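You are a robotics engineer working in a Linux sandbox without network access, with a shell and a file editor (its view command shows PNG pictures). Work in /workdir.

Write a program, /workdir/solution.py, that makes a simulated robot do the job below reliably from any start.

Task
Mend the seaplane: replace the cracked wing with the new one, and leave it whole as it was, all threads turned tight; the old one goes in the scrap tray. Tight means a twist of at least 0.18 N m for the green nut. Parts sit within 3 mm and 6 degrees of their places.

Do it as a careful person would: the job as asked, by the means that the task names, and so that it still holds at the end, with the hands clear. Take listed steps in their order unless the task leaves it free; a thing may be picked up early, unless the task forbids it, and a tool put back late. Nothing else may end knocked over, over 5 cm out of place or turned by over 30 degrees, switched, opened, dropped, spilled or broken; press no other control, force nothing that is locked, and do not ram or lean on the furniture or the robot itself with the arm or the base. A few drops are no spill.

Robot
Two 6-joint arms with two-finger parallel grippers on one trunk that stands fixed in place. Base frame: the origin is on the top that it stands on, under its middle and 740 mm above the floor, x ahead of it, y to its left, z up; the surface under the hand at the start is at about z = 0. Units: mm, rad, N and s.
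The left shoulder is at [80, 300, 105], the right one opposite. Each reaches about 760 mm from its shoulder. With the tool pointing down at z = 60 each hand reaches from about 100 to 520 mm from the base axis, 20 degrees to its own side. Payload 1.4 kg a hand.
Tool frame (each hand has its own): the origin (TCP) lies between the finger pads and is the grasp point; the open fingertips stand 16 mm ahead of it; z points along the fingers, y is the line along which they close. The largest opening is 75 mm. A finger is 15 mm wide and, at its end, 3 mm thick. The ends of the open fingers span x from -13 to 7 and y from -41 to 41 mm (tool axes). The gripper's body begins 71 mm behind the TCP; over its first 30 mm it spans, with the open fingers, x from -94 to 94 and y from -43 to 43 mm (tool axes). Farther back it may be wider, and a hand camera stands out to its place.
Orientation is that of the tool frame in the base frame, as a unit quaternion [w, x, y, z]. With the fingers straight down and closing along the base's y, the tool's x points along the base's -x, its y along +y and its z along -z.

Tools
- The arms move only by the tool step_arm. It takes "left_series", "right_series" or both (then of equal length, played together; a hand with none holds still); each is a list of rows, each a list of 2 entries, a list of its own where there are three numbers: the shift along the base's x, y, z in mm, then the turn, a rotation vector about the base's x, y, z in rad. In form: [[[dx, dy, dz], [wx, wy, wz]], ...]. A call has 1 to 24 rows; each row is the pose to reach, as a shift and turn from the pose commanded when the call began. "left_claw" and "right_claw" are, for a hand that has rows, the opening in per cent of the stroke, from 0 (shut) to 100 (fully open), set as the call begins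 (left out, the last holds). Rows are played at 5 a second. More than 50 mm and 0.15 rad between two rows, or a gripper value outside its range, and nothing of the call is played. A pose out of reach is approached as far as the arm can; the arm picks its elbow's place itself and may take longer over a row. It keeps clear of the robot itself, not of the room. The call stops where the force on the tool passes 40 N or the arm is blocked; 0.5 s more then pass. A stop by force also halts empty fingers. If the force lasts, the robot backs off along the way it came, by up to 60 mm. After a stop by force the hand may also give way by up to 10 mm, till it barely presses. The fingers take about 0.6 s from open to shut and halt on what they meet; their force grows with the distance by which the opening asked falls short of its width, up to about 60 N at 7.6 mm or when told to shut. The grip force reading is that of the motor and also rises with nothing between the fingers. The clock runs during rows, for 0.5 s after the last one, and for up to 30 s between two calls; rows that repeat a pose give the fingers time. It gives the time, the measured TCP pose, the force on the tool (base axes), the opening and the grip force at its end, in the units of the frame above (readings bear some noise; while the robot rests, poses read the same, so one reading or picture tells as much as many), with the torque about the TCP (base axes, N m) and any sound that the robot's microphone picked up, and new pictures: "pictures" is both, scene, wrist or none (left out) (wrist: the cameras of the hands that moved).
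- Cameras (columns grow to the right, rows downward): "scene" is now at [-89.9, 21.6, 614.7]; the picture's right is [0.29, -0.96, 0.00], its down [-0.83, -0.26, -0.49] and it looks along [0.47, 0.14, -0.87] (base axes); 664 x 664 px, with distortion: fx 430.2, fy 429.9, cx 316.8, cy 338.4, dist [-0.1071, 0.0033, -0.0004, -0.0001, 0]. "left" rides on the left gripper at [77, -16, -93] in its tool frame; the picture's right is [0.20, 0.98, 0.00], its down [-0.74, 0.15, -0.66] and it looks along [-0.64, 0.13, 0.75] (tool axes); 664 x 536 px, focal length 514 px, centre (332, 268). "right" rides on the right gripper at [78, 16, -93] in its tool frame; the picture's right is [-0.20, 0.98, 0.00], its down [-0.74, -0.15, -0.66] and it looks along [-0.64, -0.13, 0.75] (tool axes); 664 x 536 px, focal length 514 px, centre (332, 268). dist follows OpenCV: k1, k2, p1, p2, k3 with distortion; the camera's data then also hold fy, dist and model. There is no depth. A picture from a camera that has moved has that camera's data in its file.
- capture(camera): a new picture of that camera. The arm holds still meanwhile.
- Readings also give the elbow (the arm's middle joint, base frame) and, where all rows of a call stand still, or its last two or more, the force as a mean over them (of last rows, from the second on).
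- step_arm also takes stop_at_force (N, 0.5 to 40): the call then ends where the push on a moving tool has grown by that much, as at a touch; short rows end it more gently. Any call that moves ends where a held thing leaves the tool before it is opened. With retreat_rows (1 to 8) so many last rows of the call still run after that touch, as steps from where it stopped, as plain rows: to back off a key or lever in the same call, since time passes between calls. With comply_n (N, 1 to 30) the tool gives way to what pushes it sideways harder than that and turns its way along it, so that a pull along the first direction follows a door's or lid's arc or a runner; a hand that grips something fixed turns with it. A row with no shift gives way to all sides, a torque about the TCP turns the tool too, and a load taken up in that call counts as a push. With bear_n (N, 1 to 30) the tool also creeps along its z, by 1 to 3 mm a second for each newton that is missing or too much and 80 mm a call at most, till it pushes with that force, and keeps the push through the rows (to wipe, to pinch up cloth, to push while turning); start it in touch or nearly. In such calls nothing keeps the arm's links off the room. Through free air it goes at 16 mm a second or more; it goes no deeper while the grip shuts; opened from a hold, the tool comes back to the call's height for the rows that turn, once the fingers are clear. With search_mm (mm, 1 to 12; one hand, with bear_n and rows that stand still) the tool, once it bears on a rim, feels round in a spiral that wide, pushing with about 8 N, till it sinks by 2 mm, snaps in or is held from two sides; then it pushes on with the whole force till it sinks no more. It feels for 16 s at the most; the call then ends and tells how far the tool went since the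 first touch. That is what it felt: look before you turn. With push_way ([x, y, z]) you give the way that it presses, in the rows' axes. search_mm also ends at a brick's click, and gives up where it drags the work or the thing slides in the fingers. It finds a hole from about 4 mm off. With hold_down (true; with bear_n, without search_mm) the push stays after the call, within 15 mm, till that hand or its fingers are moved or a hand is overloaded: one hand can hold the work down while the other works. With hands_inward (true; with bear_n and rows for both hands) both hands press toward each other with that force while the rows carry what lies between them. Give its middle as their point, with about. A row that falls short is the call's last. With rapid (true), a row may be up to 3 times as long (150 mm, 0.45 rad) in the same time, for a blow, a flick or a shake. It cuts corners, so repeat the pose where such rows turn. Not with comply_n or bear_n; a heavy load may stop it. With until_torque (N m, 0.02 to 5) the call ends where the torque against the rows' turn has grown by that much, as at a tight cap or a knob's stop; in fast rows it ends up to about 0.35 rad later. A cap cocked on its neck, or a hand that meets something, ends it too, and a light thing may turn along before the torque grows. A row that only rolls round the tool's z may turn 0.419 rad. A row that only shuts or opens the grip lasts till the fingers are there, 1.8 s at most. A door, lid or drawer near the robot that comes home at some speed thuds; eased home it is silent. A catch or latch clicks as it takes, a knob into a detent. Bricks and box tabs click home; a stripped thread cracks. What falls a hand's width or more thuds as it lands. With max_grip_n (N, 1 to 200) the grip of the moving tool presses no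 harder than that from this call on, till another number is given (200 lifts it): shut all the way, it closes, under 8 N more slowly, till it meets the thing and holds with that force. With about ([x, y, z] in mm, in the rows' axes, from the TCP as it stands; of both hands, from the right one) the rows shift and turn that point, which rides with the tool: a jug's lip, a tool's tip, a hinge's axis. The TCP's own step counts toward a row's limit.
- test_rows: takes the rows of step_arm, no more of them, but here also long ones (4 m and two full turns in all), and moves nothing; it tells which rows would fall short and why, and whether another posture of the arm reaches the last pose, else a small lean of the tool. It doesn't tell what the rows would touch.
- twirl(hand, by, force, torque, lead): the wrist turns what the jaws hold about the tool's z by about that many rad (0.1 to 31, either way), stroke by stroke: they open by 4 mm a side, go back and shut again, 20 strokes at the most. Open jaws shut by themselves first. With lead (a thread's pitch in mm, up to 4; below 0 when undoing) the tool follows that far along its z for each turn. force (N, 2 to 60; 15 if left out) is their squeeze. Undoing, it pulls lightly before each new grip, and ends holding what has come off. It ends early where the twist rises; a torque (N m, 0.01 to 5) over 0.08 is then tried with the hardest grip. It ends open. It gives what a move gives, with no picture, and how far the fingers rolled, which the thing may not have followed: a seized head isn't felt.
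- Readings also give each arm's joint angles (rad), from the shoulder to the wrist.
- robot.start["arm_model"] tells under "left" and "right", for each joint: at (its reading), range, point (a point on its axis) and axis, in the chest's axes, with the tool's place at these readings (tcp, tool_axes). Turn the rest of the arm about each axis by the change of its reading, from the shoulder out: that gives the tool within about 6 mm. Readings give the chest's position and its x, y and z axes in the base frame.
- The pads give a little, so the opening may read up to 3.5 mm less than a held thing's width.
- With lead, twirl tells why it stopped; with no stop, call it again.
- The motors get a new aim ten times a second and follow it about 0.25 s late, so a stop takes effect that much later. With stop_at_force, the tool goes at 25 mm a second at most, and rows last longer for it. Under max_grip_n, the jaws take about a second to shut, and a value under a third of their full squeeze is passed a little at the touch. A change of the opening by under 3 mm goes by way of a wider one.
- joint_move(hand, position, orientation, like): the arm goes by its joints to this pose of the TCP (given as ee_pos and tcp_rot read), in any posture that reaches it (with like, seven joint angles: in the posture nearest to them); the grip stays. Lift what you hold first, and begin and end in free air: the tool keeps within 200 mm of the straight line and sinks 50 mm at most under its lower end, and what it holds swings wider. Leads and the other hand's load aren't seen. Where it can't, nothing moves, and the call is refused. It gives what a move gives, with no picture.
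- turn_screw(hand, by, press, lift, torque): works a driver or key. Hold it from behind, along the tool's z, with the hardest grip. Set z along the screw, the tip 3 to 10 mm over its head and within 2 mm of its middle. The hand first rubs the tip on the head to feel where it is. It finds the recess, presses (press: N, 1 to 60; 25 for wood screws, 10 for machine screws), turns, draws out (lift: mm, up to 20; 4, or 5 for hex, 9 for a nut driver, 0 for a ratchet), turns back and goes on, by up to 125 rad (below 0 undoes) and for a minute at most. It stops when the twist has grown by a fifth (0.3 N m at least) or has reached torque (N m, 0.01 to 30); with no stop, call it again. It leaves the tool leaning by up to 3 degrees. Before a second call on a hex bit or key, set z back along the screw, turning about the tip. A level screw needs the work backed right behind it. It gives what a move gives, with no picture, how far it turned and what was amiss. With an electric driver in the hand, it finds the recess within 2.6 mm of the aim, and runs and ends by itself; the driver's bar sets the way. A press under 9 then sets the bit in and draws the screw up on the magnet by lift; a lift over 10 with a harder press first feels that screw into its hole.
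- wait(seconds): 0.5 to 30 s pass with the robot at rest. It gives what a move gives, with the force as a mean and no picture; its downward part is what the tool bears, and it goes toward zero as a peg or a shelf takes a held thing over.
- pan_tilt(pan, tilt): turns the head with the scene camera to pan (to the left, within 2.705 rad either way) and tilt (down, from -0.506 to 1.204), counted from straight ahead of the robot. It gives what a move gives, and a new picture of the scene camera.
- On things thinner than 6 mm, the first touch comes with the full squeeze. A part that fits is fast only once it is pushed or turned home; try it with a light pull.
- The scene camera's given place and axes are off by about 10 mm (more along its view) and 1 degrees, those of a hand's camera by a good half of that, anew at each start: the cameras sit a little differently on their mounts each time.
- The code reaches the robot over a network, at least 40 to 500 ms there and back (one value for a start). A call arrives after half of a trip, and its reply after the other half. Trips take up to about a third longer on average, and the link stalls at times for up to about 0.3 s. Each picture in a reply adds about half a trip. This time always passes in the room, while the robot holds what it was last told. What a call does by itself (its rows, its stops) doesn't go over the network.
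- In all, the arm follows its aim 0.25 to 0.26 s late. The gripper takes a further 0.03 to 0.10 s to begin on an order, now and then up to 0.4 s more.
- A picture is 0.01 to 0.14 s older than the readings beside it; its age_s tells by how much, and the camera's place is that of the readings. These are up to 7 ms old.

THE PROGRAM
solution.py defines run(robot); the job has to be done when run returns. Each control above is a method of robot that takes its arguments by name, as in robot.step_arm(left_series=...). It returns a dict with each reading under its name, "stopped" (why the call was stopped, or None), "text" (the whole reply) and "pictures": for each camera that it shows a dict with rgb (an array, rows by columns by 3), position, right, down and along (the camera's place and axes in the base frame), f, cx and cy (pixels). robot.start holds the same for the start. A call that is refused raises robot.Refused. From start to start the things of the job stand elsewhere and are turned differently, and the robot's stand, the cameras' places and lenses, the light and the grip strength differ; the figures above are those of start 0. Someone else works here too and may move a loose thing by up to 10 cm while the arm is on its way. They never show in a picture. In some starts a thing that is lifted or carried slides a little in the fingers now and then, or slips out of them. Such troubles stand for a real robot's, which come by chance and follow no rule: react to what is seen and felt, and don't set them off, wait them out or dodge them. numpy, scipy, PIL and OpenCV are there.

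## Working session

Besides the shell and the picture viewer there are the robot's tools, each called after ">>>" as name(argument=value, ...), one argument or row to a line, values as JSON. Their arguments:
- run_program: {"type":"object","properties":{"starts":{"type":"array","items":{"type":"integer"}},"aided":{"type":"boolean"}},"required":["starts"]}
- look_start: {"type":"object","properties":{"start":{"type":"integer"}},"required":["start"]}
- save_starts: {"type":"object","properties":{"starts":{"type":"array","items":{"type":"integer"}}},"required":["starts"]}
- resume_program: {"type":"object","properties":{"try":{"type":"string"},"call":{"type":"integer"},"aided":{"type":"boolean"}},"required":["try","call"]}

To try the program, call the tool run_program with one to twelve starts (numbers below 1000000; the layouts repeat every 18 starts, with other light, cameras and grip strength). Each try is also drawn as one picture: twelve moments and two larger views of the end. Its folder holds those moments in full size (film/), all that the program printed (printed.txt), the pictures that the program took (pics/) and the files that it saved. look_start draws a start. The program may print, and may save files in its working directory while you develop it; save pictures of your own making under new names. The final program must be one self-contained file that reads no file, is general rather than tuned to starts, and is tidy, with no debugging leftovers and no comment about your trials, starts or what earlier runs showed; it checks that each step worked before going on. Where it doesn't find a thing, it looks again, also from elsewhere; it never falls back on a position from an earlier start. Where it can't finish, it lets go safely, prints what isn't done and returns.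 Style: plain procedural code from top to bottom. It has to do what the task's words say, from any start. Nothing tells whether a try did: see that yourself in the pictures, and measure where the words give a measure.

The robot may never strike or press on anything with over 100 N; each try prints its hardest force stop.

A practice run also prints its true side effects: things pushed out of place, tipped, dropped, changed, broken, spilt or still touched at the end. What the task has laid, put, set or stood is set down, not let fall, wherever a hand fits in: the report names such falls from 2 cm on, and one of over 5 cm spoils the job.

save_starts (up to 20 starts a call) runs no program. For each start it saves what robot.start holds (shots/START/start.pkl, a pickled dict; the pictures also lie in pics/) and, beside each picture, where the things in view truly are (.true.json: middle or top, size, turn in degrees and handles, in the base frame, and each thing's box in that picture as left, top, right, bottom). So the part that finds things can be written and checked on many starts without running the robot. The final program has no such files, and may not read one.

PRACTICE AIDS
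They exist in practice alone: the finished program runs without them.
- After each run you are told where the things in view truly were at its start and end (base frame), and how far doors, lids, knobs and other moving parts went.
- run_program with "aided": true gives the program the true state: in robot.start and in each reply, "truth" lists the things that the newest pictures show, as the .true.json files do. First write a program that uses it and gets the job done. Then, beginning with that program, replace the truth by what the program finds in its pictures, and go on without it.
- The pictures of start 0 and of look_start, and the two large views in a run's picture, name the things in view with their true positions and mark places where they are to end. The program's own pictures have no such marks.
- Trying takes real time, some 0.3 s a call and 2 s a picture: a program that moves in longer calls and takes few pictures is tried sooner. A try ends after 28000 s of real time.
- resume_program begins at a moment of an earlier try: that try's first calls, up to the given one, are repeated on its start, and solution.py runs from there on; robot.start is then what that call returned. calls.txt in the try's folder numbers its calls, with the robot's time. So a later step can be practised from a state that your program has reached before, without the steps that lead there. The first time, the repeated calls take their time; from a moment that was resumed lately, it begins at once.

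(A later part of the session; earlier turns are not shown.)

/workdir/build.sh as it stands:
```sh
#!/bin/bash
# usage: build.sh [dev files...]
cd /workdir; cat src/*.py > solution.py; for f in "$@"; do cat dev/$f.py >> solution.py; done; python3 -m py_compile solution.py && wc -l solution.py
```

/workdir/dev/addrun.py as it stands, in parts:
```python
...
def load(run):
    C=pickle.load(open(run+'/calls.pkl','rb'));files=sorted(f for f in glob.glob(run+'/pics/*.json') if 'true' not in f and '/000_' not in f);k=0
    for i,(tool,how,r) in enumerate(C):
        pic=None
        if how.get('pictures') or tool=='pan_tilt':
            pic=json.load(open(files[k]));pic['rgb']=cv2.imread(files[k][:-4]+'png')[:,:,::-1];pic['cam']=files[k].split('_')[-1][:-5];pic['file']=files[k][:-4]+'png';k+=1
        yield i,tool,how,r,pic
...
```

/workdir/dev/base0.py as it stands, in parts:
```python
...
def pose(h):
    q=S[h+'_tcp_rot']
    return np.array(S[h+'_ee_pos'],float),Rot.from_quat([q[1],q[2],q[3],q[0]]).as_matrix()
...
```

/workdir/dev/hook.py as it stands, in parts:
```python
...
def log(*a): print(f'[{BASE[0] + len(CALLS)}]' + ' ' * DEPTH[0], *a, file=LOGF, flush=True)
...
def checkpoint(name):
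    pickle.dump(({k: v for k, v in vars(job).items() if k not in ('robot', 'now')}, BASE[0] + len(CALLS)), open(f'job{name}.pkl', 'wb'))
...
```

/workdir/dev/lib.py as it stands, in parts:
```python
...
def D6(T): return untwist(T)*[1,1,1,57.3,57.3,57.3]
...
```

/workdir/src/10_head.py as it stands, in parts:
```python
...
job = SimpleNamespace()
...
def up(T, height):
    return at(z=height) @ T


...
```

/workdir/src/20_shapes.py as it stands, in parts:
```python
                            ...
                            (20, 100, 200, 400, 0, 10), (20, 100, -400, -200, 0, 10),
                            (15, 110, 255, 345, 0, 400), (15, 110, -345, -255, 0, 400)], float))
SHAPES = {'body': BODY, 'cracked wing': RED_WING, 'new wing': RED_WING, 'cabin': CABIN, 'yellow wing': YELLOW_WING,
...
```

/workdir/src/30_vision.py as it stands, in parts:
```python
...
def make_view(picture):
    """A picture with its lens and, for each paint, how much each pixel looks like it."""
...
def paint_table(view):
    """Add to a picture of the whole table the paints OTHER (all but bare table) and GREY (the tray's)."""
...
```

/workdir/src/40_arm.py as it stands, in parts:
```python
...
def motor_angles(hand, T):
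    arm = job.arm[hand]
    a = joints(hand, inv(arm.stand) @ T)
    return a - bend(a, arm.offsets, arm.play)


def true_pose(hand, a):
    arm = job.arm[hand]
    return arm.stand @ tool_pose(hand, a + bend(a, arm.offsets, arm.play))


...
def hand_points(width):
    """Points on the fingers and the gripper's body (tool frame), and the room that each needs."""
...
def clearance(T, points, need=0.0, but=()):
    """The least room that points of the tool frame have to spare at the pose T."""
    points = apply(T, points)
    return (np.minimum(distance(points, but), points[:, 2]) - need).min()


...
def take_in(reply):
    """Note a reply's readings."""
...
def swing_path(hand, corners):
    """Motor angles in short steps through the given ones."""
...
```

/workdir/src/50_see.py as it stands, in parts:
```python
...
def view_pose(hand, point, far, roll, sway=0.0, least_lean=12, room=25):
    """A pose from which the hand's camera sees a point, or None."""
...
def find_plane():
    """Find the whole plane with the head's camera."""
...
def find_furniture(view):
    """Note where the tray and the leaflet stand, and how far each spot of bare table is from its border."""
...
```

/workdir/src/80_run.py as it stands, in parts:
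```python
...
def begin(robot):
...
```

```bash
cd /workdir && cat src/70_nuts.py src/80_run.py dev/hook.py
```

```text
# ---------------------------------------------------------------- the nuts

PITCH = 2.0
SEATED, FREE = 136.0, 148.0
TIGHT = 0.31


def nut_hold(nut, yaw, lean):
    """The tool on a nut, turned to this yaw about it."""
    return at(*nut[:3, 3], yaw) @ tip_pose(lean, tip_height(NUTS[0]))


def roll_range(hand, nut, lean):
    """The least and greatest yaw of the longest turn that the arm can make about a nut."""
    yaws = np.arctan2(*(nut[:3, 3] - foot(hand))[1::-1]) + np.arange(-130, 131, 4) * DEG
    best, first = (yaws[0], yaws[0]), None
    for yaw in yaws:
        if spare(hand, nut_hold(nut, yaw, lean)) < 3 * DEG:
            first = None
        else:
            first = yaw if first is None else first
            best = max(best, (first, yaw), key=np.ptp)
    return best


def choose_turner(name):
    """The hand and lean that make the longest strokes on a nut at the top of its stud."""
    nut = level(job.pose['body'] @ PLACES[name], FREE + 2)

    def worth(choice):
        hand, lean = choice
        stroke = 60 * min(3, (np.ptp(roll_range(hand, nut, lean)) / DEG - 4) // 60)
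        return stroke - 4.5 * abs(lean) / DEG - 0.1 * np.linalg.norm(nut[:3, 3] - foot(hand))

    return max(((hand, lean * DEG) for hand in HANDS for lean in (0, 6, 12, 18, 24)), key=worth)


def next_stroke(hand, nut, lean, way):
    """The yaw at which to grip a nut's flats for a turn this way, and how far the arm can then turn."""
    low, high = roll_range(hand, up(nut, 1), lean)
    begin, end = (low, high) if way > 0 else (high, low)
    yaw = begin + way * (way * (yaw_of(nut) + 30 * DEG - begin) % (60 * DEG))
    return yaw, way * (end - yaw)


def roll(hand, goal, angle, width=None, step=0.13):
    """Turn the tool about the upright through its fingertips, by this angle, so that it ends at the goal."""
    tip = at(z=16)
    start, end = where(hand) @ tip, goal @ tip
    unturned = frame(rz(-angle) @ end[:3, :3], end[:3, 3])
    count = int(abs(angle) / step) + 1
    path = []
    for t in np.arange(1, count + 1) / count:
        T = blend(start, unturned, t)
        path.append(motor_angles(hand, frame(rz(angle * t) @ T[:3, :3], T[:3, 3]) @ inv(tip)))
    return play_rows(hand, path, width)


def look_at_nut(hand, name):
    """Note from a new picture the plane's pose, and how high and how turned a nut is on its stud."""
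    view = hand_view(hand)
    plane = follow_plane(view, 5, but=[name])
    if not plane:
        return False
    local = inv(job.pose['body']) @ job.pose[name]
    guess = plane.pose @ at(PLACES[name][0, 3], 0, local[2, 3], yaw_of(local))
    found = max((fit(view, [(NUT, at())], guess @ at(yaw=yaw), [0.15, 0.15, 1.5, 0.003, 0.003, 0.3], others([name]), 10)
                 for yaw in (0, -20 * DEG, 20 * DEG)), key=lambda f: f.share)
    if found.share < 0.45:
        return False
    local = inv(plane.pose) @ found.pose
    job.pose[name] = job.pose['body'] @ at(PLACES[name][0, 3], 0, local[2, 3], yaw_of(local))
    return True


def reach_nut(hand, name, lean, way):
    """Bring the open fingers down round a nut that is on its stud."""
    for _ in range(4):
        T = nut_hold(job.pose[name], next_stroke(hand, job.pose[name], lean, way)[0], lean)
        travel(hand, raised(hand, T, 26), gape(name))
        before = job.pose[name]
        if not look_at_nut(hand, name):
            back_off(hand, 30)
            refind_plane()
        elif gap(before, job.pose[name])[0] < 8:
            T = frame(T[:3, :3], T[:3, 3] + job.pose[name][:3, 3] - before[:3, 3])
            if not glide(hand, T, 6.0) and look_at_nut(hand, name):
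                return
            back_off(hand, 26)
    raise Stuck(f'the {name} could not be reached')


def grip_nut(hand, name, lean, way, force=25):
    """Turn the open fingers back round a nut and shut them on its flats; gives the yaw and the turn ahead."""
    for _ in range(3):
        yaw, ahead = next_stroke(hand, job.pose[name], lean, way)
        T = nut_hold(job.pose[name], yaw, lean)
        angle = motor_angles(hand, T)[5] - job.arm[hand].angles[5]
        roll(hand, T, angle + wrap(yaw_of(T) - yaw_of(where(hand)) - angle), gape(name))
        settle(hand, T, 0.9, 3)
        if close_on(hand, name, force):
            return yaw, ahead
        set_jaws(hand, gape(name))
        look_at_nut(hand, name)
    raise Stuck(f'the {name} could not be gripped')


def turn_nut(hand, name, lean, yaw, angle, press=0.0):
    """Turn the gripped nut along its thread, and end so that the plane stays where it stood."""
    nut = job.pose[name]
    homeward = (job.home @ PLACES[name])[:2, 3] - nut[:2, 3]
    homeward *= min(1.0, 0.8 / max(np.linalg.norm(homeward), 0.1))
    z = np.clip(nut[2, 3] + PITCH * angle / (2 * np.pi), SEATED, FREE)
    job.pose[name] = at(*(nut[:2, 3] + homeward), z, yaw_of(nut) + angle)
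    goal = up(nut_hold(job.pose[name], yaw + angle, lean), -press)
    roll(hand, goal, angle)
    settle(hand, level_with(goal, where(hand)), 0.9, 1)


def level_with(T, other):
    return up(T, other[2, 3] - T[2, 3])


def release_nut(hand, name):
    job.arm[hand].load = None
    set_jaws(hand, gape(name))
    if not (look_at_nut(hand, name) or look_at_nut(hand, name)):
        raise Slipped(name)


def unscrew(name):
    """Turn a nut off its stud and lay it on the table."""
    hand, lean = choose_turner(name)
    reach_nut(hand, name, lean, 1)
    try:
        for _ in range(70):
            height = job.pose[name][2, 3]
            yaw, ahead = grip_nut(hand, name, lean, 1)
            angle = min(ahead, np.pi)
            turn_nut(hand, name, lean, yaw, angle)
            if height + PITCH * angle / (2 * np.pi) > FREE + 0.25 or height > FREE - 0.3:
                start = where(hand)
                note_grip(hand, name)
                back_off(hand, 9)
                plane = sight_plane(hand_view(hand), 4, 0.03)
                if plane and tilt_of(plane.pose) < 1.2 * DEG and plane.pose[2, 3] < 2.5:
                    put_plane(plane.pose)
                    back_off(hand, 12)
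                    return put_aside(hand)
                glide(hand, start, 3.0)
                job.on_plane.append(name)
            release_nut(hand, name)
    except Slipped:
        return recover(name)
    raise Stuck(f'the {name} does not come off')


def start_thread(name):
    """Fetch a nut, set it on its stud and turn it onto the thread. Gives the hand and its lean."""
    hand, lean = choose_turner(name)
    top = level(job.pose['body'] @ PLACES[name], FREE)
    yaw = roll_range(hand, up(top, 8), lean)[1] - 6 * DEG
    hold = at(yaw=90 * DEG) @ tip_pose(lean, tip_height(name))
    if take(name, list, [(0, hand, at(yaw=k * 60 * DEG) @ hold) for k in range(6)]) is None:
        raise Stuck(f'the {name} is out of reach')
    arm = job.arm[hand]
    place = inv(job.pose['body']) @ level(nut_hold(top, yaw, lean) @ arm.grip, FREE)
    place[:2, 3] = PLACES[name][:2, 3]
    goal = line_up(hand, place, 4)
    if goal is None:
        raise Stuck(f'the {name} could not be lined up')
    lower(hand, goal, (2, 0, -1.5))
    job.pose[name] = goal
    job.on_plane.append(name)
    angle = -min(np.pi, yaw - roll_range(hand, top, lean)[0])
    end = goal @ at(0, 0, PITCH * angle / (2 * np.pi), angle) @ inv(arm.grip)
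    roll(hand, up(end, -0.5), angle)
    job.pose[name] = goal @ at(0, 0, PITCH * angle / (2 * np.pi), angle)
    release_nut(hand, name)
    return hand, lean


def twist_on_nut(hand):
    """The twist that the fingers put on the nut, by two reckonings of which the lesser counts (N m)."""
    force, moment = np.array(job.now[hand + '_force']), job.now[hand + '_moment'][2]
    return min(moment, moment + np.cross(where(hand)[:3, 0] * WRIST_TO_TCP[0] / 1000, force)[2])


def tighten(hand, name, lean):
    """Bear down on a nut, so that the plane can't turn along, and turn it in small steps until it is tight."""
    for _ in range(6):
        yaw, ahead = grip_nut(hand, name, lean, -1, force=200)
        nut, turned, firm, sunk = job.pose[name], 0.0, 0, 0.0
        while turned < ahead - 4 * DEG and firm < 2:
            twisting = twist_on_nut(hand) if turned else 0.0
            step = min(ahead - turned, (4 if twisting > 0.14 else 12) * DEG)
            more = np.clip(BEARING - job.now[hand + '_force'][2], -1.0, min(5.0, 20 - sunk))
            sunk, turned = sunk + more, turned + step
            goal = level_with(nut_hold(nut, yaw - turned, lean), up(where(hand), -more))
            glide(hand, goal, 3.0, rest=1)
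            firm = firm + 1 if twist_on_nut(hand) > TIGHT else 0
        job.pose[name] = at(*nut[:2, 3], max(SEATED, nut[2, 3] - PITCH * turned / (2 * np.pi)), yaw_of(nut) - turned)
        glide(hand, up(nut_hold(nut, yaw - turned + 1.5 * DEG, lean), sunk - 1), 4.0)
        release_nut(hand, name)
        if firm >= 2 and job.pose[name][2, 3] < SEATED + 1:
            return
    raise Stuck(f'the {name} is not tight')


BEARING = 9.0


def screw_on(name):
    hand, lean = start_thread(name)
    for _ in range(70):
        left = (job.pose[name][2, 3] - SEATED - 0.55) / PITCH * 2 * np.pi
        if left < 30 * DEG:
            tighten(hand, name, lean)
            return back_off(hand, 30)
        yaw, ahead = grip_nut(hand, name, lean, -1)
        turn_nut(hand, name, lean, yaw, -min(ahead, np.pi, left), press=1.0 * (job.pose[name][2, 3] > FREE - 1))
        release_nut(hand, name)
    raise Stuck(f'the {name} does not run down its thread')


def refind_plane():
    for hand in HANDS:
        park(hand)
    if not any(follow_plane(scene_view(*head), 10) for head in HEAD_POSES):
        raise Stuck('the seaplane was not found again')


# ---------------------------------------------------------------- the job

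def begin(robot):
    job.robot, job.scene_mount = robot, at()
    job.arm = {hand: SimpleNamespace(offsets=np.zeros(6), stand=at(), play=0.0, angles=np.zeros(6), width=OPEN,
                                     mount=usual_mount(hand), mount_by_fingers=usual_mount(hand),
                                     parked=True, load=None, grip=None) for hand in HANDS}
    job.pose = {'robot': at()}
    job.on_plane = [name for name in PLACES if name != 'new wing']
    take_in(robot.start)


STEPS = [(survey,), (unscrew, 'first nut'), (unscrew, 'second nut'), (take_off, 'yellow wing'), (take_off, 'cabin'),
         (scrap, 'cracked wing'), (put_on, 'new wing'), (put_on, 'cabin'), (put_on, 'yellow wing'),
         (screw_on, 'first nut'), (screw_on, 'second nut'), (park, 'left'), (park, 'right')]


def run(robot):
    begin(robot)
    for step, *what in STEPS:
        step(*what)


# ---- dev hook
import pickle, time, traceback, os, json
np.set_printoptions(precision=1, suppress=True, linewidth=250)
LOGF = open('log.txt', 'w'); CALLS = []; DRAW = [True]; DEPTH = [0]; LAST = {}; BASE = [0]
def log(*a): print(f'[{BASE[0] + len(CALLS)}]' + ' ' * DEPTH[0], *a, file=LOGF, flush=True)
def D6(T): return untwist(T) * [1, 1, 1, 57.3, 57.3, 57.3]
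def P4(T): return np.r_[T[:3, 3], yaw_of(T) / DEG, tilt_of(T) / DEG]
def short(a):
    if isinstance(a, np.ndarray) and a.shape == (4, 4): return str(P4(a))
    if isinstance(a, (float, np.floating)): return f'{a:.2f}'
    if isinstance(a, (tuple, list)): return '(' + ','.join(short(b) for b in a[:8]) + ')'
    if isinstance(a, dict) or callable(a) or isinstance(a, SimpleNamespace): return '.'
    return str(a)
_order = order
def order(tool, **how):
    r = _order(tool, **how)
    CALLS.append((tool, how, {k: v for k, v in r.items() if k != 'pictures'}))
    extra = [l for l in r['text'].split('\n') if not l.startswith(('left_', 'right_', 'chest', 'head', 'time_s', 'truth', 'left joints', 'right joints')) and l.strip() and 'picture' not in l]
    if r.get('stopped') or extra: log('!!', tool, r.get('stopped'), '|', ' '.join(extra)[:300])
    if r.get('pictures') and 'truth' in r:
        now = {}
        for t in r['truth']:
            if 'centre' in t and t['name'] != 'seaplane leaflet': now.setdefault(t['name'], []).append(tuple(int(v) for v in (*t['centre'], t['yaw'], t['tilt'])))
        ch = {k[:10]: v for k, v in now.items() if LAST.get(k) != v}; LAST.update(now)
        if ch: log('TRUTH', ch)
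    return r
_fit = fit; NF = [0]
def draw_fit(view, group, pose, others=()):
    im = (view['rgb'][:, :, ::-1] * 255).astype(np.uint8).copy(); cam = inv(view['pose'])
    things = [(s, cam @ pose @ X) for s, X in group] + [(s, cam @ X) for s, X in others] + view['fingers']
    for s, X in group:
        _, px, n, paints = outline(view, s, cam @ pose @ X, things)
        if len(px):
            q, ok = find_edges(view, px, n, paints, 3); ok &= np.abs(((q - px) * n).sum(1)) < 1.3
            for u, g in zip(px, ok): cv2.circle(im, tuple((u * 16).astype(int)), 20, (255, 255, 0) if g else (255, 0, 255), -1, cv2.LINE_AA, 4)
    return im
def fit(view, group, guess, spread, others=(), reach=12, prior=None):
    f = _fit(view, group, guess, spread, others, reach, prior); NF[0] += 1
    log(f'fit#{NF[0]} n{len(group)} r{int(reach)} {f.count}/{f.expected}={f.share:.2f} d', D6(inv(guess) @ f.pose), 'sd', f.doubt * [1, 1, 1, 57, 57, 57])
    if DRAW[0]: cv2.imwrite(f'f{NF[0]:03d}.jpg', draw_fit(view, group, f.pose, others), [1, 80])
    return f
def hand_state(h):
    n = job.now; return f"{h[0]} {P4(where(h))} F{np.array(n[h + '_force'])} Mz {n[h + '_moment'][2]:.2f} w{n[h + '_grip_width']}"
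def traced(name, after=None):
    f = globals()[name]
    def g(*a, **k):
        if not after: log(name, *[short(b) for b in a])
        DEPTH[0] += 1
        try: r = f(*a, **k)
        except Exception as e: DEPTH[0] -= 1; log(name, 'RAISED', repr(e)); raise
        DEPTH[0] -= 1
        if after: log(name, '=', short(r), after(*a))
        return r
    globals()[name] = g
def _err(h, goal, *a): return f"{hand_state(h)} err{np.r_[where(h)[:3, 3] - goal[:3, 3], gap(where(h), goal)[1] / DEG]} spare {spare(h, goal) / DEG:.0f}"
for n in 'take lay_down line_up slide_on recover locate put_aside reach_nut start_thread tighten lift_free lower park refind_plane take_for'.split():
    if n in globals(): traced(n)
for n in 'glide travel roll'.split(): traced(n, _err)
for n in 'choose_grip choose_spot choose_turner look_at sits_right check_grip twist_on_nut'.split(): traced(n, lambda *a: '')
traced('close_on', lambda h, *a: hand_state(h)); traced('look_at_nut', lambda h, n: f"NUT {P4(inv(job.pose['body']) @ job.pose[n])} z {job.pose[n][2, 3]:.2f} drift {P4(inv(job.home) @ job.pose['body'])}")
def checkpoint(name):
    pickle.dump(({k: v for k, v in vars(job).items() if k not in ('robot', 'now')}, BASE[0] + len(CALLS)), open(f'job{name}.pkl', 'wb'))
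def restore(robot, path):
    d, BASE[0] = pickle.load(open('/workdir/runs/' + path, 'rb')); vars(job).update(d); job.robot = robot; take_in(robot.start)
RESUME = None; STOP = 99
def run(robot):
    t0 = time.time(); first = 0
    try:
        if RESUME: restore(robot, f'{RESUME[0]}/job{RESUME[1]}.pkl'); first = RESUME[1]
        else: begin(robot)
        for k, (step, *what) in list(enumerate(STEPS))[first:STOP]:
            checkpoint(k); log('=====', k, step.__name__, *what, 'sim', job.now['time_s'], 'real', round(time.time() - t0)); DRAW[0] = k > 0
            step(*what)
            if k == 0: log('SURVEY', {n: P4(p) for n, p in job.pose.items() if n in ('body', 'tray', 'leaflet', 'new wing')}, 'misses', job.misses.std(0))
    except Exception: log(traceback.format_exc()); print('EXC', traceback.format_exc()[-200:])
    finally:
        log('END real', round(time.time() - t0), 'cpu', round(time.process_time()), 'sim', job.now['time_s']); pickle.dump(CALLS, open('calls.pkl', 'wb'))
```

```bash
cd /workdir && ./build.sh hook && nproc && free -g
```

```text
1646 solution.py
2
               total        used        free      shared  buff/cache   available
Mem:               3           0           3           0           0           3
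Swap:              0           0           0
```

>>> run_program(
  starts=[0,1,7,15],
  aided=true,
)

```text
start 0: the program ran to its end; ended at 15 s after 5 calls; force stops 0; side effects: none; picture: runs/015_start0/film.png
truly, at the start (base frame, mm): seaplane body middle [259.0, 82.0, 70.0], turned -70.0 degrees; new wing middle [385.0, 329.0, 19.0], turned 33.0 degrees; cabin block middle [228.0, 71.0, 100.0], turned -70.0 degrees; yellow wing middle [228.0, 71.0, 123.0], turned -70.0 degrees; green nut middle [217.0, 102.0, 136.0], turned -70.0 degrees; green nut middle [239.0, 40.0, 136.0], turned -70.0 degrees; cracked wing middle [228.0, 71.0, 77.0], turned -70.0 degrees; scrap top [355.0, -120.0, 4.0], turned -90.0 degrees; wing rest middle [385.0, 329.0, 7.0], turned -57.0 degrees; scrap tray middle [355.0, -120.0, 14.0], turned -90.0 degrees; seaplane leaflet middle [645.0, 175.0, 133.0], turned -87.0 degrees
truly, at the end (base frame, mm): seaplane body middle [259.0, 82.0, 70.0], turned -70.0 degrees; new wing middle [385.0, 329.0, 19.0], turned 33.0 degrees; cabin block middle [228.0, 71.0, 100.0], turned -70.0 degrees; yellow wing middle [228.0, 71.0, 123.0], turned -70.0 degrees; green nut middle [217.0, 102.0, 136.0], turned -70.0 degrees; green nut middle [239.0, 40.0, 136.0], turned -70.0 degrees; cracked wing middle [228.0, 71.0, 77.0], turned -70.0 degrees; scrap top [355.0, -120.0, 4.0], turned -90.0 degrees; wing rest middle [385.0, 329.0, 7.0], turned -57.0 degrees
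EXC 618, in g
    try: r = f(*a, **k)
             ~^^^^^^^^^
  File "solution.py", line 674, in travel
    raise Stuck(f'the {hand} hand has no free way')
<run_path>.Stuck: the left hand has no free way

start 1: the program ran to its end; ended at 14 s after 5 calls; force stops 0; side effects: none; picture: runs/015_start1/film.png
truly, at the start (base frame, mm): seaplane body middle [213.0, -7.0, 70.0], turned -91.0 degrees; new wing middle [233.0, 191.0, 19.0], turned 5.0 degrees; cabin block middle [180.0, -6.0, 100.0], turned -91.0 degrees; yellow wing middle [180.0, -6.0, 123.0], turned -91.0 degrees; green nut middle [181.0, 27.0, 136.0], turned -91.0 degrees; green nut middle [179.0, -39.0, 136.0], turned -91.0 degrees; cracked wing middle [180.0, -6.0, 77.0], turned -91.0 degrees; scrap top [355.0, -220.0, 4.0], turned -90.0 degrees; scrap tray middle [355.0, -220.0, 14.0], turned -90.0 degrees; wing rest middle [233.0, 191.0, 7.0], turned -85.0 degrees; seaplane leaflet middle [663.0, -27.0, 133.0], turned -90.0 degrees
truly, at the end (base frame, mm): seaplane body middle [213.0, -7.0, 70.0], turned -91.0 degrees; new wing middle [233.0, 191.0, 19.0], turned 5.0 degrees; cabin block middle [180.0, -6.0, 100.0], turned -91.0 degrees; yellow wing middle [180.0, -6.0, 123.0], turned -91.0 degrees; green nut middle [181.0, 27.0, 136.0], turned -91.0 degrees; green nut middle [179.0, -39.0, 136.0], turned -91.0 degrees; cracked wing middle [180.0, -6.0, 77.0], turned -91.0 degrees; scrap top [355.0, -220.0, 4.0], turned -90.0 degrees; wing rest middle [233.0, 191.0, 7.0], turned -85.0 degrees; scrap tray middle [355.0, -220.0, 14.0], turned -90.0 degrees
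EXC 618, in g
    try: r = f(*a, **k)
             ~^^^^^^^^^
  File "solution.py", line 674, in travel
    raise Stuck(f'the {hand} hand has no free way')
<run_path>.Stuck: the left hand has no free way

start 7: the program ran to its end; ended at 53 s after 20 calls; force stops 0; side effects: none; picture: runs/015_start7/film.png
truly, at the start (base frame, mm): seaplane body middle [349.0, 31.0, 70.0], turned -63.0 degrees; new wing middle [294.0, 267.0, 19.0], turned -14.0 degrees; cabin block middle [319.0, 16.0, 100.0], turned -63.0 degrees; yellow wing middle [319.0, 16.0, 123.0], turned -63.0 degrees; green nut middle [304.0, 46.0, 136.0], turned -63.0 degrees; green nut middle [334.0, -13.0, 136.0], turned -63.0 degrees; cracked wing middle [319.0, 16.0, 77.0], turned -63.0 degrees; scrap top [355.0, -170.0, 4.0], turned -90.0 degrees; wing rest middle [294.0, 267.0, 7.0], turned -104.0 degrees; scrap tray middle [355.0, -170.0, 14.0], turned -90.0 degrees; seaplane leaflet middle [638.0, 88.0, 133.0], turned -89.0 degrees
truly, at the end (base frame, mm): seaplane body middle [349.0, 31.0, 70.0], turned -63.0 degrees; new wing middle [294.0, 267.0, 19.0], turned -14.0 degrees; cabin block middle [319.0, 16.0, 100.0], turned -63.0 degrees; yellow wing middle [319.0, 16.0, 123.0], turned -63.0 degrees; green nut middle [304.0, 46.0, 136.0], turned -63.0 degrees; green nut middle [334.0, -13.0, 136.0], turned -63.0 degrees; cracked wing middle [319.0, 16.0, 77.0], turned -63.0 degrees; scrap top [355.0, -170.0, 4.0], turned -90.0 degrees; wing rest middle [294.0, 267.0, 7.0], turned -104.0 degrees; scrap tray middle [355.0, -170.0, 14.0], turned -90.0 degrees; seaplane leaflet middle [638.0, 88.0, 133.0], turned -89.0 degrees
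EXC 618, in g
    try: r = f(*a, **k)
             ~^^^^^^^^^
  File "solution.py", line 674, in travel
    raise Stuck(f'the {hand} hand has no free way')
<run_path>.Stuck: the left hand has no free way

start 15: the program ran to its end; ended at 104 s after 36 calls; force stops 0; side effects: none; picture: runs/015_start15/film.png
truly, at the start (base frame, mm): seaplane body middle [384.0, -106.0, 70.0], turned -101.0 degrees; new wing middle [221.0, 155.0, 19.0], turned 0.0 degrees; cabin block middle [352.0, -100.0, 100.0], turned -101.0 degrees; yellow wing middle [352.0, -100.0, 123.0], turned -101.0 degrees; green nut middle [358.0, -67.0, 136.0], turned -101.0 degrees; green nut middle [346.0, -132.0, 136.0], turned -101.0 degrees; cracked wing middle [352.0, -100.0, 77.0], turned -101.0 degrees; scrap top [355.0, -270.0, 4.0], turned -90.0 degrees; scrap tray middle [355.0, -270.0, 14.0], turned -90.0 degrees; wing rest middle [221.0, 155.0, 7.0], turned -90.0 degrees; seaplane leaflet middle [646.0, -41.0, 133.0], turned -94.0 degrees
truly, at the end (base frame, mm): seaplane body middle [384.0, -106.0, 70.0], turned -101.0 degrees; new wing middle [221.0, 155.0, 19.0], turned 0.0 degrees; cabin block middle [352.0, -100.0, 100.0], turned -101.0 degrees; yellow wing middle [352.0, -100.0, 123.0], turned -101.0 degrees; green nut middle [358.0, -67.0, 136.0], turned -101.0 degrees; green nut middle [346.0, -132.0, 136.0], turned -101.0 degrees; cracked wing middle [352.0, -100.0, 77.0], turned -101.0 degrees; scrap top [355.0, -270.0, 4.0], turned -90.0 degrees; scrap tray middle [355.0, -270.0, 14.0], turned -90.0 degrees; wing rest middle [221.0, 155.0, 7.0], turned -90.0 degrees; seaplane leaflet middle [646.0, -41.0, 133.0], turned -94.0 degrees
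EXC 18, in g
    try: r = f(*a, **k)
             ~^^^^^^^^^
  File "solution.py", line 674, in travel
    raise Stuck(f'the {hand} hand has no free way')
<run_path>.Stuck: the right hand has no free way
```

```bash
cd /workdir && cut -c1-260 runs/015_start0/log.txt | head -40; echo; cut -c1-220 runs/015_start15/log.txt | grep -v fit# | tail -40
```

```text
[0] ===== 0 survey sim 0.0 real 0
[1] glide = None l [368.4 298.5 205.7 180.   29.6] F[ 0.9 -0.3 -0.4] Mz -0.01 w74.8 err[-0.9  0.6 -0.9  0.4] spare 26
[1] park left
[2]  travel = None l [ 117.2  501.7  231.4 -105.5   40.2] F[-1.6  1.3  2.2] Mz -0.06 w74.8 err[ 3.5 -0.3  1.9  0.8] spare 23
[3] glide = None r [ 370.1 -297.5  214.1  179.9   29.7] F[1.  0.1 2. ] Mz -0.05 w74.9 err[ 0.8 -0.2  0.3  0.3] spare 24
[3] park right
[4]  travel = None r [ 114.6 -503.7  230.8  105.2   40.2] F[-0.9  0.1 -1.6] Mz 0.07 w74.9 err[ 0.9 -1.7  1.3  0.7] spare 23
[5] TRUTH {'seaplane b': [(259, 82, 70, -70, 0)], 'new wing': [(385, 329, 19, 33, 0)], 'cabin bloc': [(228, 71, 100, -70, 0)], 'yellow win': [(228, 71, 123, -70, 0)], 'green nut': [(217, 102, 136, -70, 0), (239, 40, 136, -70, 0)], 'cracked wi': [(228, 71, 77, 
[5] fit#1 n6 r8 567/708=0.80 d [ 3.4  2.4 -1.  -0.2 -0.9  1.4] sd [0.3 0.8 0.9 0.2 0.2 0.1]
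[5] travel RAISED Stuck('the left hand has no free way')
[5] Traceback (most recent call last):
  File "solution.py", line 1642, in run
    step(*what)
    ~~~~^^^^^^^
  File "solution.py", line 945, in survey
    calibrate()
    ~~~~~~~~~^^
  File "solution.py", line 836, in calibrate
    travel(hand, goal, OPEN)
    ~~~~~~^^^^^^^^^^^^^^^^^^
  File "solution.py", line 1618, in g
    try: r = f(*a, **k)
             ~^^^^^^^^^
  File "solution.py", line 674, in travel
    raise Stuck(f'the {hand} hand has no free way')
<run_path>.Stuck: the left hand has no free way

[5] END real 15 cpu 5 sim 15.1

[13] travel = None l [358.1 -42.9 182.7 103.9  31.4] F[ 2.4 -2.8  2.4] Mz 0.05 w75.0 err[-0.4  1.6  4.4  1.1] spare 17
[15] travel = None l [ 291.6  -74.2  200.7 -178.7   35.1] F[ 0.7 -0.3  0.9] Mz -0.07 w75.0 err[ 3.7 -1.5 -2.8  0.6] spare 21
[17] travel = None l [ 334.5  -92.5  193.5 -133.7   20.1] F[-4.3  5.1 -3.6] Mz -0.04 w75.0 err[-4.7 -0.5  3.1  0.8] spare 8
[19] travel = None l [ 349.4  -58.4  203.1 -167.    27.5] F[ 3.8 -3.9  3.1] Mz 0.05 w75.0 err[-0.5 -0.3 -0.2  0.6] spare 7
[20] park left
[22]  travel = None l [121.4 519.9 241.2 -97.9  44. ] F[ 2.7 -0.3  3.1] Mz 0.04 w75.0 err[0.4 0.9 0.4 0.1] spare 23
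[23] travel = None r [ 320.4 -137.7  221.2 -148.5   20.1] F[-1.2 -0.8 -1.8] Mz -0.02 w75.2 err[ 1.7 -0.9 -0.8  0.7] spare 10
[25] travel = None r [ 339.5 -160.4  203.6  -94.7   19.5] F[-1.   0.6  0.1] Mz -0.04 w75.2 err[-1.2  2.7  0.2  0.7] spare 10
[27] travel = None r [ 345.2 -139.8  202.7  -48.7   11.5] F[ 1.5 -0.4  0.4] Mz -0.01 w75.2 err[ 0.2 -2.2 -0.7  1. ] spare 11
[29] travel = None r [ 316.1 -118.5  180.8 -127.9   19. ] F[3.1 0.9 0.7] Mz 0.05 w75.2 err[-1.3 -0.2  1.9  0.5] spare 11
[31] travel = None r [ 299.4 -175.2  206.2  168.5   34.4] F[0.6 0.7 0.7] Mz -0.01 w75.2 err[ 0.4  0.7 -2.   0.8] spare 24
[33] travel = None r [ 334.4 -109.2  195.8  112.7    8.7] F[-0.3 -0.8 -0.7] Mz 0.01 w75.2 err[ 0.1 -0.9  1.3  0.7] spare 7
[35] travel = None r [300.  -97.4 201.  137.7  21.4] F[ 1.  -0.1  0.4] Mz 0.00 w75.2 err[-0.1  0.3 -1.2  1. ] spare 10
[36] park right
[36]  travel RAISED Stuck('the right hand has no free way')
[36] park RAISED Stuck('the right hand has no free way')
[36] Traceback (most recent call last):
  File "solution.py", line 1642, in run
    step(*what)
    ~~~~^^^^^^^
  File "solution.py", line 945, in survey
    calibrate()
    ~~~~~~~~~^^
  File "solution.py", line 851, in calibrate
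    park(hand)
    ~~~~^^^^^^
  File "solution.py", line 1618, in g
    try: r = f(*a, **k)
             ~^^^^^^^^^
  File "solution.py", line 683, in park
    travel(hand, true_pose(hand, np.radians([75 * SIDE[hand], -35, 20, -25, 0, 0])))
    ~~~~~~^^^^^^^^^^^^^^^^^^^^^^^^^^^^^^^^^^^^^^^^^^^^^^^^^^^^^^^^^^^^^^^^^^^^^^^^^^
  File "solution.py", line 1618, in g
    try: r = f(*a, **k)
             ~^^^^^^^^^
  File "solution.py", line 674, in travel
    raise Stuck(f'the {hand} hand has no free way')
<run_path>.Stuck: the right hand has no free way

[36] END real 71 cpu 13 sim 103.8
```

```bash
cd /workdir && cat dev/lib.py dev/addrun.py; ls runs/015_start0 runs/015_start0/pics
```

```text
import glob,pickle,json,time,sys
exec(''.join(open(f).read() for f in sorted(glob.glob('/workdir/src/*.py'))))
np.set_printoptions(precision=2,suppress=True,linewidth=190)
def D6(T): return untwist(T)*[1,1,1,57.3,57.3,57.3]
def fresh():
    job.scene_mount, job.leeway = at(), 30
    job.arm = {hand: SimpleNamespace(offsets=np.zeros(6), play=0.0, angles=np.zeros(6), width=OPEN, stand=at(), mount=usual_mount(hand), mount_by_fingers=usual_mount(hand), load=None, grip=None) for hand in HANDS}
    job.pose = {'robot': at()}
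exec(open('/workdir/dev/lib.py').read())
import os
def load(run):
    C=pickle.load(open(run+'/calls.pkl','rb'));files=sorted(f for f in glob.glob(run+'/pics/*.json') if 'true' not in f and '/000_' not in f);k=0
    for i,(tool,how,r) in enumerate(C):
        pic=None
        if how.get('pictures') or tool=='pan_tilt':
            pic=json.load(open(files[k]));pic['rgb']=cv2.imread(files[k][:-4]+'png')[:,:,::-1];pic['cam']=files[k].split('_')[-1][:-5];pic['file']=files[k][:-4]+'png';k+=1
        yield i,tool,how,r,pic
if __name__=='__main__':
  out=pickle.load(open('/workdir/dev/sight.pkl','rb'))
  for run in sys.argv[1:]:
    fresh();S=[];M={h:[] for h in HANDS};s=int(run.split('start')[-1])%18
    tr=json.load(open(f'/workdir/shots/{s}/pics/000_scene.true.json'))['things'];w=[t for t in tr if t['name']=='yellow wing'][0];n=[t['centre'][:2] for t in tr if t['name']=='green nut']
    P=at(*((np.sum(n,0)+w['centre'][:2])/3),0,w['yaw']*DEG);job.on_plane=[n for n in PLACES if n!='new wing']
    for n in job.on_plane: job.pose[n]=P@PLACES[n]
    for i,tool,how,r,pic in load(run):
        take_in(r)
        if pic and pic['cam']!='scene':
            h=pic['cam'];arm=job.arm[h];v=make_view(pic)
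            f=fit(dict(v,pose=usual_mount(h),fingers=[]),jaws(h),at(),[4,4,4,.004,.004,.004],reach=30)
            M[h].append((arm.width,f.share,untwist(f.pose)));mount=inv(f.pose)@usual_mount(h)
            v['pose']=where(h)@mount;v['fingers']=[(sh,inv(mount)@X) for sh,X in jaws(h)]
            f=sight_plane(v,25);f=fit(v,plane_group(),f.pose,[50]*3+[.2]*3,reach=4)
            S.append((h,arm.angles,arm.play,inv(v['pose'])@f.pose))
    out[run]=(S,M,P)
  pickle.dump(out,open('/workdir/dev/sight.pkl','wb'))
runs/015_start0:
calls.pkl
calls.txt
film
film.png
job0.pkl
log.txt
pics
printed.txt
solution.py

runs/015_start0/pics:
000_left.json
000_left.png
000_right.json
000_right.png
000_scene.json
000_scene.png
007_scene.json
007_scene.png
```

```bash
cd /workdir && cat > dev/t20.py <<'E'
exec(open('/workdir/dev/addrun.py').read().split("if __name__")[0])
class R: pass
robot=R(); C=list(load('/workdir/runs/015_start0'))
robot.start=C[0][3]
begin(robot)
for i,tool,how,r,pic in C: take_in(r)
view=make_view(C[-1][4]);paint_table(view)
scene_view=lambda *a: view
find_plane();find_furniture(view)
print({k:D6(v) for k,v in job.pose.items() if k in('body','tray','leaflet')})
hand='left'
goal=view_pose(hand, up(job.pose['body'], 105)[:3, 3], 130,0,0,20,45)
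print(D6(goal), np.degrees(motor_angles(hand,goal)))
points,need=hand_points(75)
for a in swing_path(hand,[job.arm[hand].angles,motor_angles(hand,goal)]):
    T=true_pose(hand,a)
    print(T[:3,3],{n:round(clearance(T,points,need,[m for m in job.pose if m!=n])) for n in ('robot','leaflet','tray','body') if n in job.pose})
E
python3 dev/t20.py
```

```text
{'body': array([233.3 ,  59.99,   0.  ,   0.  ,   0.  , -70.57]), 'tray': array([ 362.5, -132.5,    0. ,    0. ,    0. ,    0. ]), 'leaflet': array([560. , 157.5,   0. ,   0. ,   0. ,   3. ])}Traceback (most recent call last):
  File "/workdir/dev/t20.py", line 13, in <module>
    print(D6(goal), np.degrees(motor_angles(hand,goal)))
          ~~^^^^^^
  File "<string>", line 4, in D6
  File "<string>", line 78, in untwist
TypeError: 'NoneType' object is not subscriptable
```

```bash
cd /workdir && cat >> dev/t20.py <<'E'
E
sed -i '/^goal=view_pose/,$d' dev/t20.py && cat >> dev/t20.py <<'E'
points,need=hand_points(75)
for far, roll, sway, lean in LOOKS[:3]:
  goal=view_pose(hand, up(job.pose['body'], 105)[:3, 3], far,roll,sway,lean,45)
  if goal is None: print('none');continue
  print(D6(goal), np.degrees(motor_angles(hand,goal)))
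  for a in swing_path(hand,[job.arm[hand].angles,motor_angles(hand,goal)])[::2]:
    T=true_pose(hand,a)
    print(T[:3,3],{n:round(clearance(T,points,need,[m for m in job.pose if m!=n])) for n in ('robot','leaflet','tray','body') if n in job.pose})
E
python3 dev/t20.py
```

```text
{'body': array([233.3 ,  59.99,   0.  ,   0.  ,   0.  , -70.57]), 'tray': array([ 362.5, -132.5,    0. ,    0. ,    0. ,    0. ]), 'leaflet': array([560. , 157.5,   0. ,   0. ,   0. ,   3. ])}
none
none
[228.18  92.31 216.26 160.86  36.89   9.03] [-61.67 -13.72   8.1  -10.41   2.11 -92.68]
[126.94 498.7  230.31] {'robot': -20, 'leaflet': 213, 'tray': 213, 'body': 213}
[146.88 491.75 228.94] {'robot': -14, 'leaflet': 209, 'tray': 209, 'body': 209}
[166.3  483.   227.77] {'robot': -19, 'leaflet': 206, 'tray': 206, 'body': 206}
[185.1  472.44 226.76] {'robot': -27, 'leaflet': 203, 'tray': 203, 'body': 203}
[203.14 460.07 225.9 ] {'robot': -32, 'leaflet': 201, 'tray': 201, 'body': 201}
[220.29 445.85 225.17] {'robot': -26, 'leaflet': 199, 'tray': 199, 'body': 199}
[236.36 429.79 224.55] {'robot': -17, 'leaflet': 197, 'tray': 197, 'body': 197}
[251.16 411.88 224.02] {'robot': -8, 'leaflet': 195, 'tray': 195, 'body': 195}
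[264.46 392.14 223.56] {'robot': 1, 'leaflet': 194, 'tray': 194, 'body': 194}
[276.01 370.63 223.14] {'robot': 9, 'leaflet': 193, 'tray': 193, 'body': 193}
[285.55 347.45 222.74] {'robot': 16, 'leaflet': 192, 'tray': 192, 'body': 192}
[292.79 322.73 222.35] {'robot': 27, 'leaflet': 191, 'tray': 191, 'body': 191}
[297.45 296.66 221.93] {'robot': 40, 'leaflet': 191, 'tray': 191, 'body': 173}
[299.26 269.5  221.48] {'robot': 56, 'leaflet': 191, 'tray': 191, 'body': 154}
[297.97 241.55 220.96] {'robot': 70, 'leaflet': 190, 'tray': 190, 'body': 138}
[293.36 213.18 220.36] {'robot': 75, 'leaflet': 190, 'tray': 190, 'body': 123}
[285.25 184.79 219.67] {'robot': 77, 'leaflet': 190, 'tray': 190, 'body': 108}
[273.51 156.84 218.86] {'robot': 80, 'leaflet': 190, 'tray': 190, 'body': 93}
[258.11 129.85 217.92] {'robot': 84, 'leaflet': 190, 'tray': 190, 'body': 75}
[239.05 104.34 216.85] {'robot': 90, 'leaflet': 190, 'tray': 190, 'body': 62}
```

View /workdir/runs/015_start15/film.png

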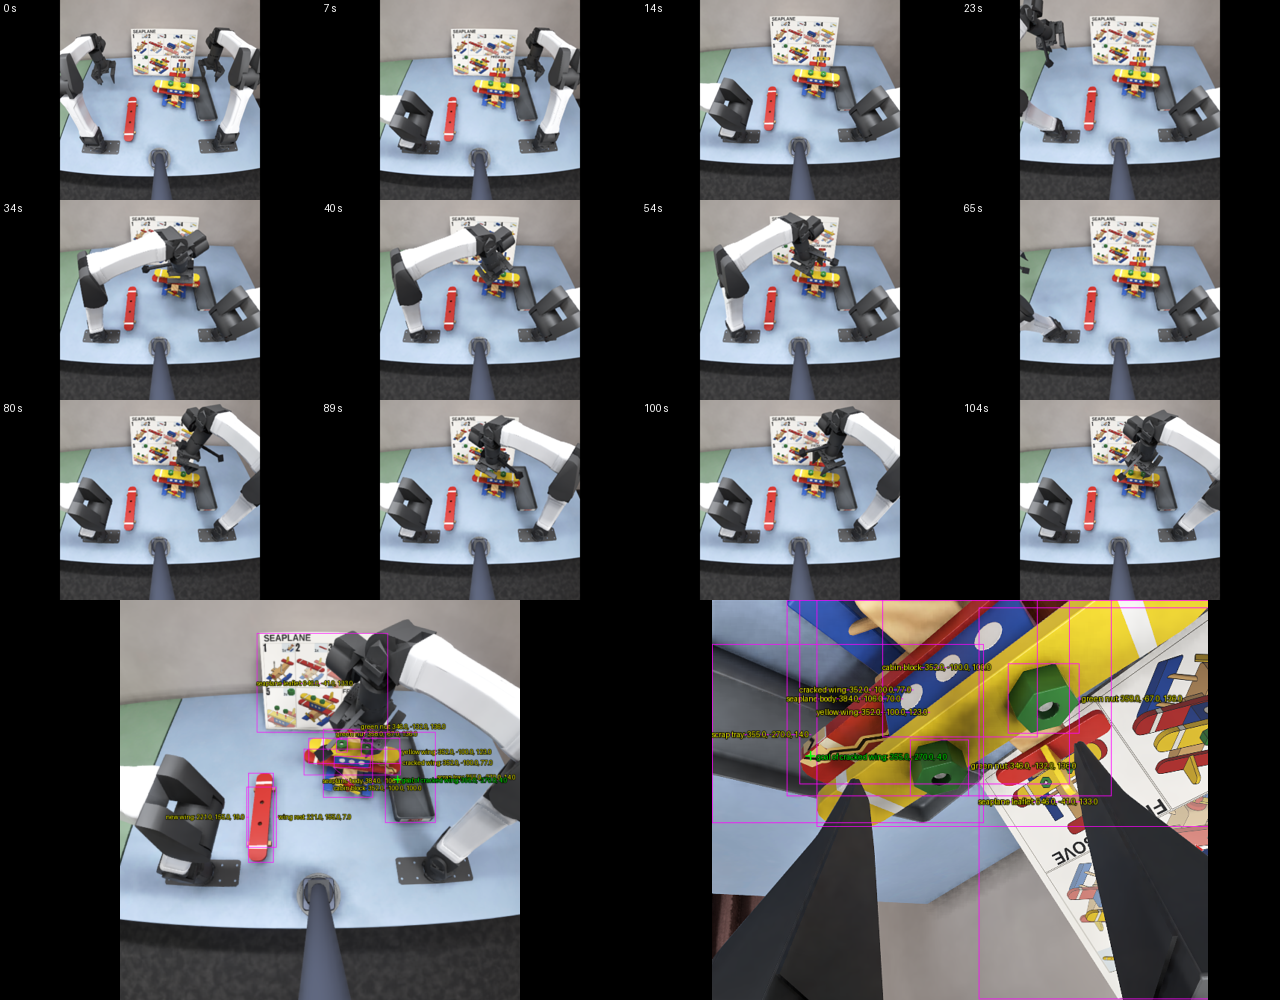

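```bash
cd /workdir && sed -i 's/(15, 110, 255, 345, 0, 400), (15, 110, -345, -255, 0, 400)/(15, 110, 255, 345, 0, 150), (15, 110, -345, -255, 0, 150)/' src/20_shapes.py && python3 dev/t20.py | head -30 && python3 - <<'E'
import re
s=open('/workdir/dev/hook.py').read()
s=s.replace("except Exception: log(traceback.format_exc());","except Exception: checkpoint('X'); log(traceback.format_exc());")
open('/workdir/dev/hook.py','w').write(s)
E
./build.sh hook
```

```text
{'body': array([233.3 ,  59.99,   0.  ,   0.  ,   0.  , -70.57]), 'tray': array([ 362.5, -132.5,    0. ,    0. ,    0. ,    0. ]), 'leaflet': array([560. , 157.5,   0. ,   0. ,   0. ,   3. ])}
[199.02 107.47 222.03  73.62 143.97 -12.98] [-54.06 -12.04   2.53 -10.69  -0.    -0.  ]
[136.55 496.04 230.92] {'robot': 73, 'leaflet': 215, 'tray': 215, 'body': 215}
[174.28 479.38 230.56] {'robot': 75, 'leaflet': 214, 'tray': 214, 'body': 214}
[208.45 455.51 230.12] {'robot': 78, 'leaflet': 214, 'tray': 214, 'body': 214}
[237.68 425.16 229.59] {'robot': 82, 'leaflet': 213, 'tray': 213, 'body': 213}
[260.74 389.35 228.98] {'robot': 87, 'leaflet': 212, 'tray': 212, 'body': 212}
[276.62 349.32 228.28] {'robot': 93, 'leaflet': 211, 'tray': 211, 'body': 206}
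[284.55 306.5  227.48] {'robot': 100, 'leaflet': 210, 'tray': 210, 'body': 181}
[284.03 262.48 226.59] {'robot': 101, 'leaflet': 210, 'tray': 210, 'body': 153}
[274.9  218.91 225.6 ] {'robot': 102, 'leaflet': 209, 'tray': 209, 'body': 114}
[257.32 177.47 224.51] {'robot': 104, 'leaflet': 207, 'tray': 207, 'body': 82}
[231.75 139.81 223.32] {'robot': 108, 'leaflet': 206, 'tray': 206, 'body': 69}
[199.01 107.47 222.03] {'robot': 104, 'leaflet': 205, 'tray': 205, 'body': 73}
[143.93 144.35 216.12 103.12  87.6   12.21] [-100.05  -36.57   27.48  -15.79   39.66   -8.06]
[132.58 494.63 229.12] {'robot': 69, 'leaflet': 212, 'tray': 212, 'body': 212}
[161.67 477.42 225.5 ] {'robot': 64, 'leaflet': 207, 'tray': 207, 'body': 207}
[186.99 456.2  222.26] {'robot': 61, 'leaflet': 202, 'tray': 202, 'body': 202}
[208.09 431.76 219.4 ] {'robot': 59, 'leaflet': 197, 'tray': 197, 'body': 197}
[224.68 404.9  216.93] {'robot': 58, 'leaflet': 193, 'tray': 193, 'body': 193}
[236.61 376.41 214.87] {'robot': 54, 'leaflet': 189, 'tray': 189, 'body': 189}
[243.87 347.03 213.22] {'robot': 51, 'leaflet': 186, 'tray': 186, 'body': 186}
[246.53 317.46 211.99] {'robot': 47, 'leaflet': 183, 'tray': 183, 'body': 169}
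[244.76 288.34 211.17] {'robot': 45, 'leaflet': 180, 'tray': 180, 'body': 152}
[238.78 260.24 210.78] {'robot': 44, 'leaflet': 179, 'tray': 179, 'body': 134}
[228.85 233.66 210.81] {'robot': 43, 'leaflet': 177, 'tray': 177, 'body': 112}
[215.28 209.07 211.26] {'robot': 43, 'leaflet': 176, 'tray': 176, 'body': 97}
[198.38 186.89 212.13] {'robot': 44, 'leaflet': 176, 'tray': 176, 'body': 89}
[178.51 167.48 213.42] {'robot': 45, 'leaflet': 176, 'tray': 176, 'body': 91}
[156.02 151.21 215.11] {'robot': 46, 'leaflet': 176, 'tray': 176, 'body': 104}
1646 solution.py
```

>>> run_program(
  starts=[0,15],
  aided=true,
)

```text
start 0: the program ran to its end; ended at 443 s after 180 calls; force stops 0; side effects: none; picture: runs/016_start0/film.png
truly, at the start (base frame, mm): seaplane body middle [259.0, 82.0, 70.0], turned -70.0 degrees; new wing middle [385.0, 329.0, 19.0], turned 33.0 degrees; cabin block middle [228.0, 71.0, 100.0], turned -70.0 degrees; yellow wing middle [228.0, 71.0, 123.0], turned -70.0 degrees; green nut middle [217.0, 102.0, 136.0], turned -70.0 degrees; green nut middle [239.0, 40.0, 136.0], turned -70.0 degrees; cracked wing middle [228.0, 71.0, 77.0], turned -70.0 degrees; scrap top [355.0, -120.0, 4.0], turned -90.0 degrees; wing rest middle [385.0, 329.0, 7.0], turned -57.0 degrees; scrap tray middle [355.0, -120.0, 14.0], turned -90.0 degrees; seaplane leaflet middle [645.0, 175.0, 133.0], turned -87.0 degrees
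truly, at the end (base frame, mm): seaplane body middle [257.0, 88.0, 70.0], turned -66.0 degrees; new wing middle [385.0, 329.0, 19.0], turned 33.0 degrees; cabin block middle [227.0, 74.0, 100.0], turned -66.0 degrees; yellow wing middle [227.0, 74.0, 123.0], turned -66.0 degrees; green nut middle [140.0, -141.0, 8.0], turned 89.0 degrees; green nut middle [241.0, 44.0, 136.0], turned -66.0 degrees; cracked wing middle [227.0, 74.0, 77.0], turned -66.0 degrees; scrap tray middle [355.0, -120.0, 14.0], turned -90.0 degrees
EXC 618, in g
    try: r = f(*a, **k)
             ~^^^^^^^^^
  File "solution.py", line 674, in travel
    raise Stuck(f'the {hand} hand has no free way')
<run_path>.Stuck: the left hand has no free way

start 15: the program ran to its end; ended at 608 s after 275 calls; force stops 1, the hardest at 45 N; side effects: sp roof is still touched; picture: runs/016_start15/film.png
truly, at the start (base frame, mm): seaplane body middle [384.0, -106.0, 70.0], turned -101.0 degrees; new wing middle [221.0, 155.0, 19.0], turned 0.0 degrees; cabin block middle [352.0, -100.0, 100.0], turned -101.0 degrees; yellow wing middle [352.0, -100.0, 123.0], turned -101.0 degrees; green nut middle [358.0, -67.0, 136.0], turned -101.0 degrees; green nut middle [346.0, -132.0, 136.0], turned -101.0 degrees; cracked wing middle [352.0, -100.0, 77.0], turned -101.0 degrees; scrap top [355.0, -270.0, 4.0], turned -90.0 degrees; scrap tray middle [355.0, -270.0, 14.0], turned -90.0 degrees; wing rest middle [221.0, 155.0, 7.0], turned -90.0 degrees; seaplane leaflet middle [646.0, -41.0, 133.0], turned -94.0 degrees
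truly, at the end (base frame, mm): seaplane body middle [223.0, -49.0, 106.0], turned -91.0 degrees; new wing middle [221.0, 155.0, 19.0], turned 0.0 degrees; cabin block middle [183.0, -46.0, 128.0], turned -91.0 degrees; yellow wing middle [179.0, -45.0, 154.0], turned -91.0 degrees; green nut middle [175.0, -10.0, 172.0], turned -26.0 degrees; green nut middle [175.0, -76.0, 168.0], turned 88.0 degrees; cracked wing middle [188.0, -48.0, 105.0], turned -92.0 degrees; wing rest middle [221.0, 155.0, 7.0], turned -90.0 degrees; scrap tray middle [355.0, -270.0, 14.0], turned -90.0 degrees
EXC f(*a, **k)
             ~^^^^^^^^^
  File "solution.py", line 1054, in choose_spot
    raise Stuck(f'there is no free spot for the {name}')
<run_path>.Stuck: there is no free spot for the yellow wing
```

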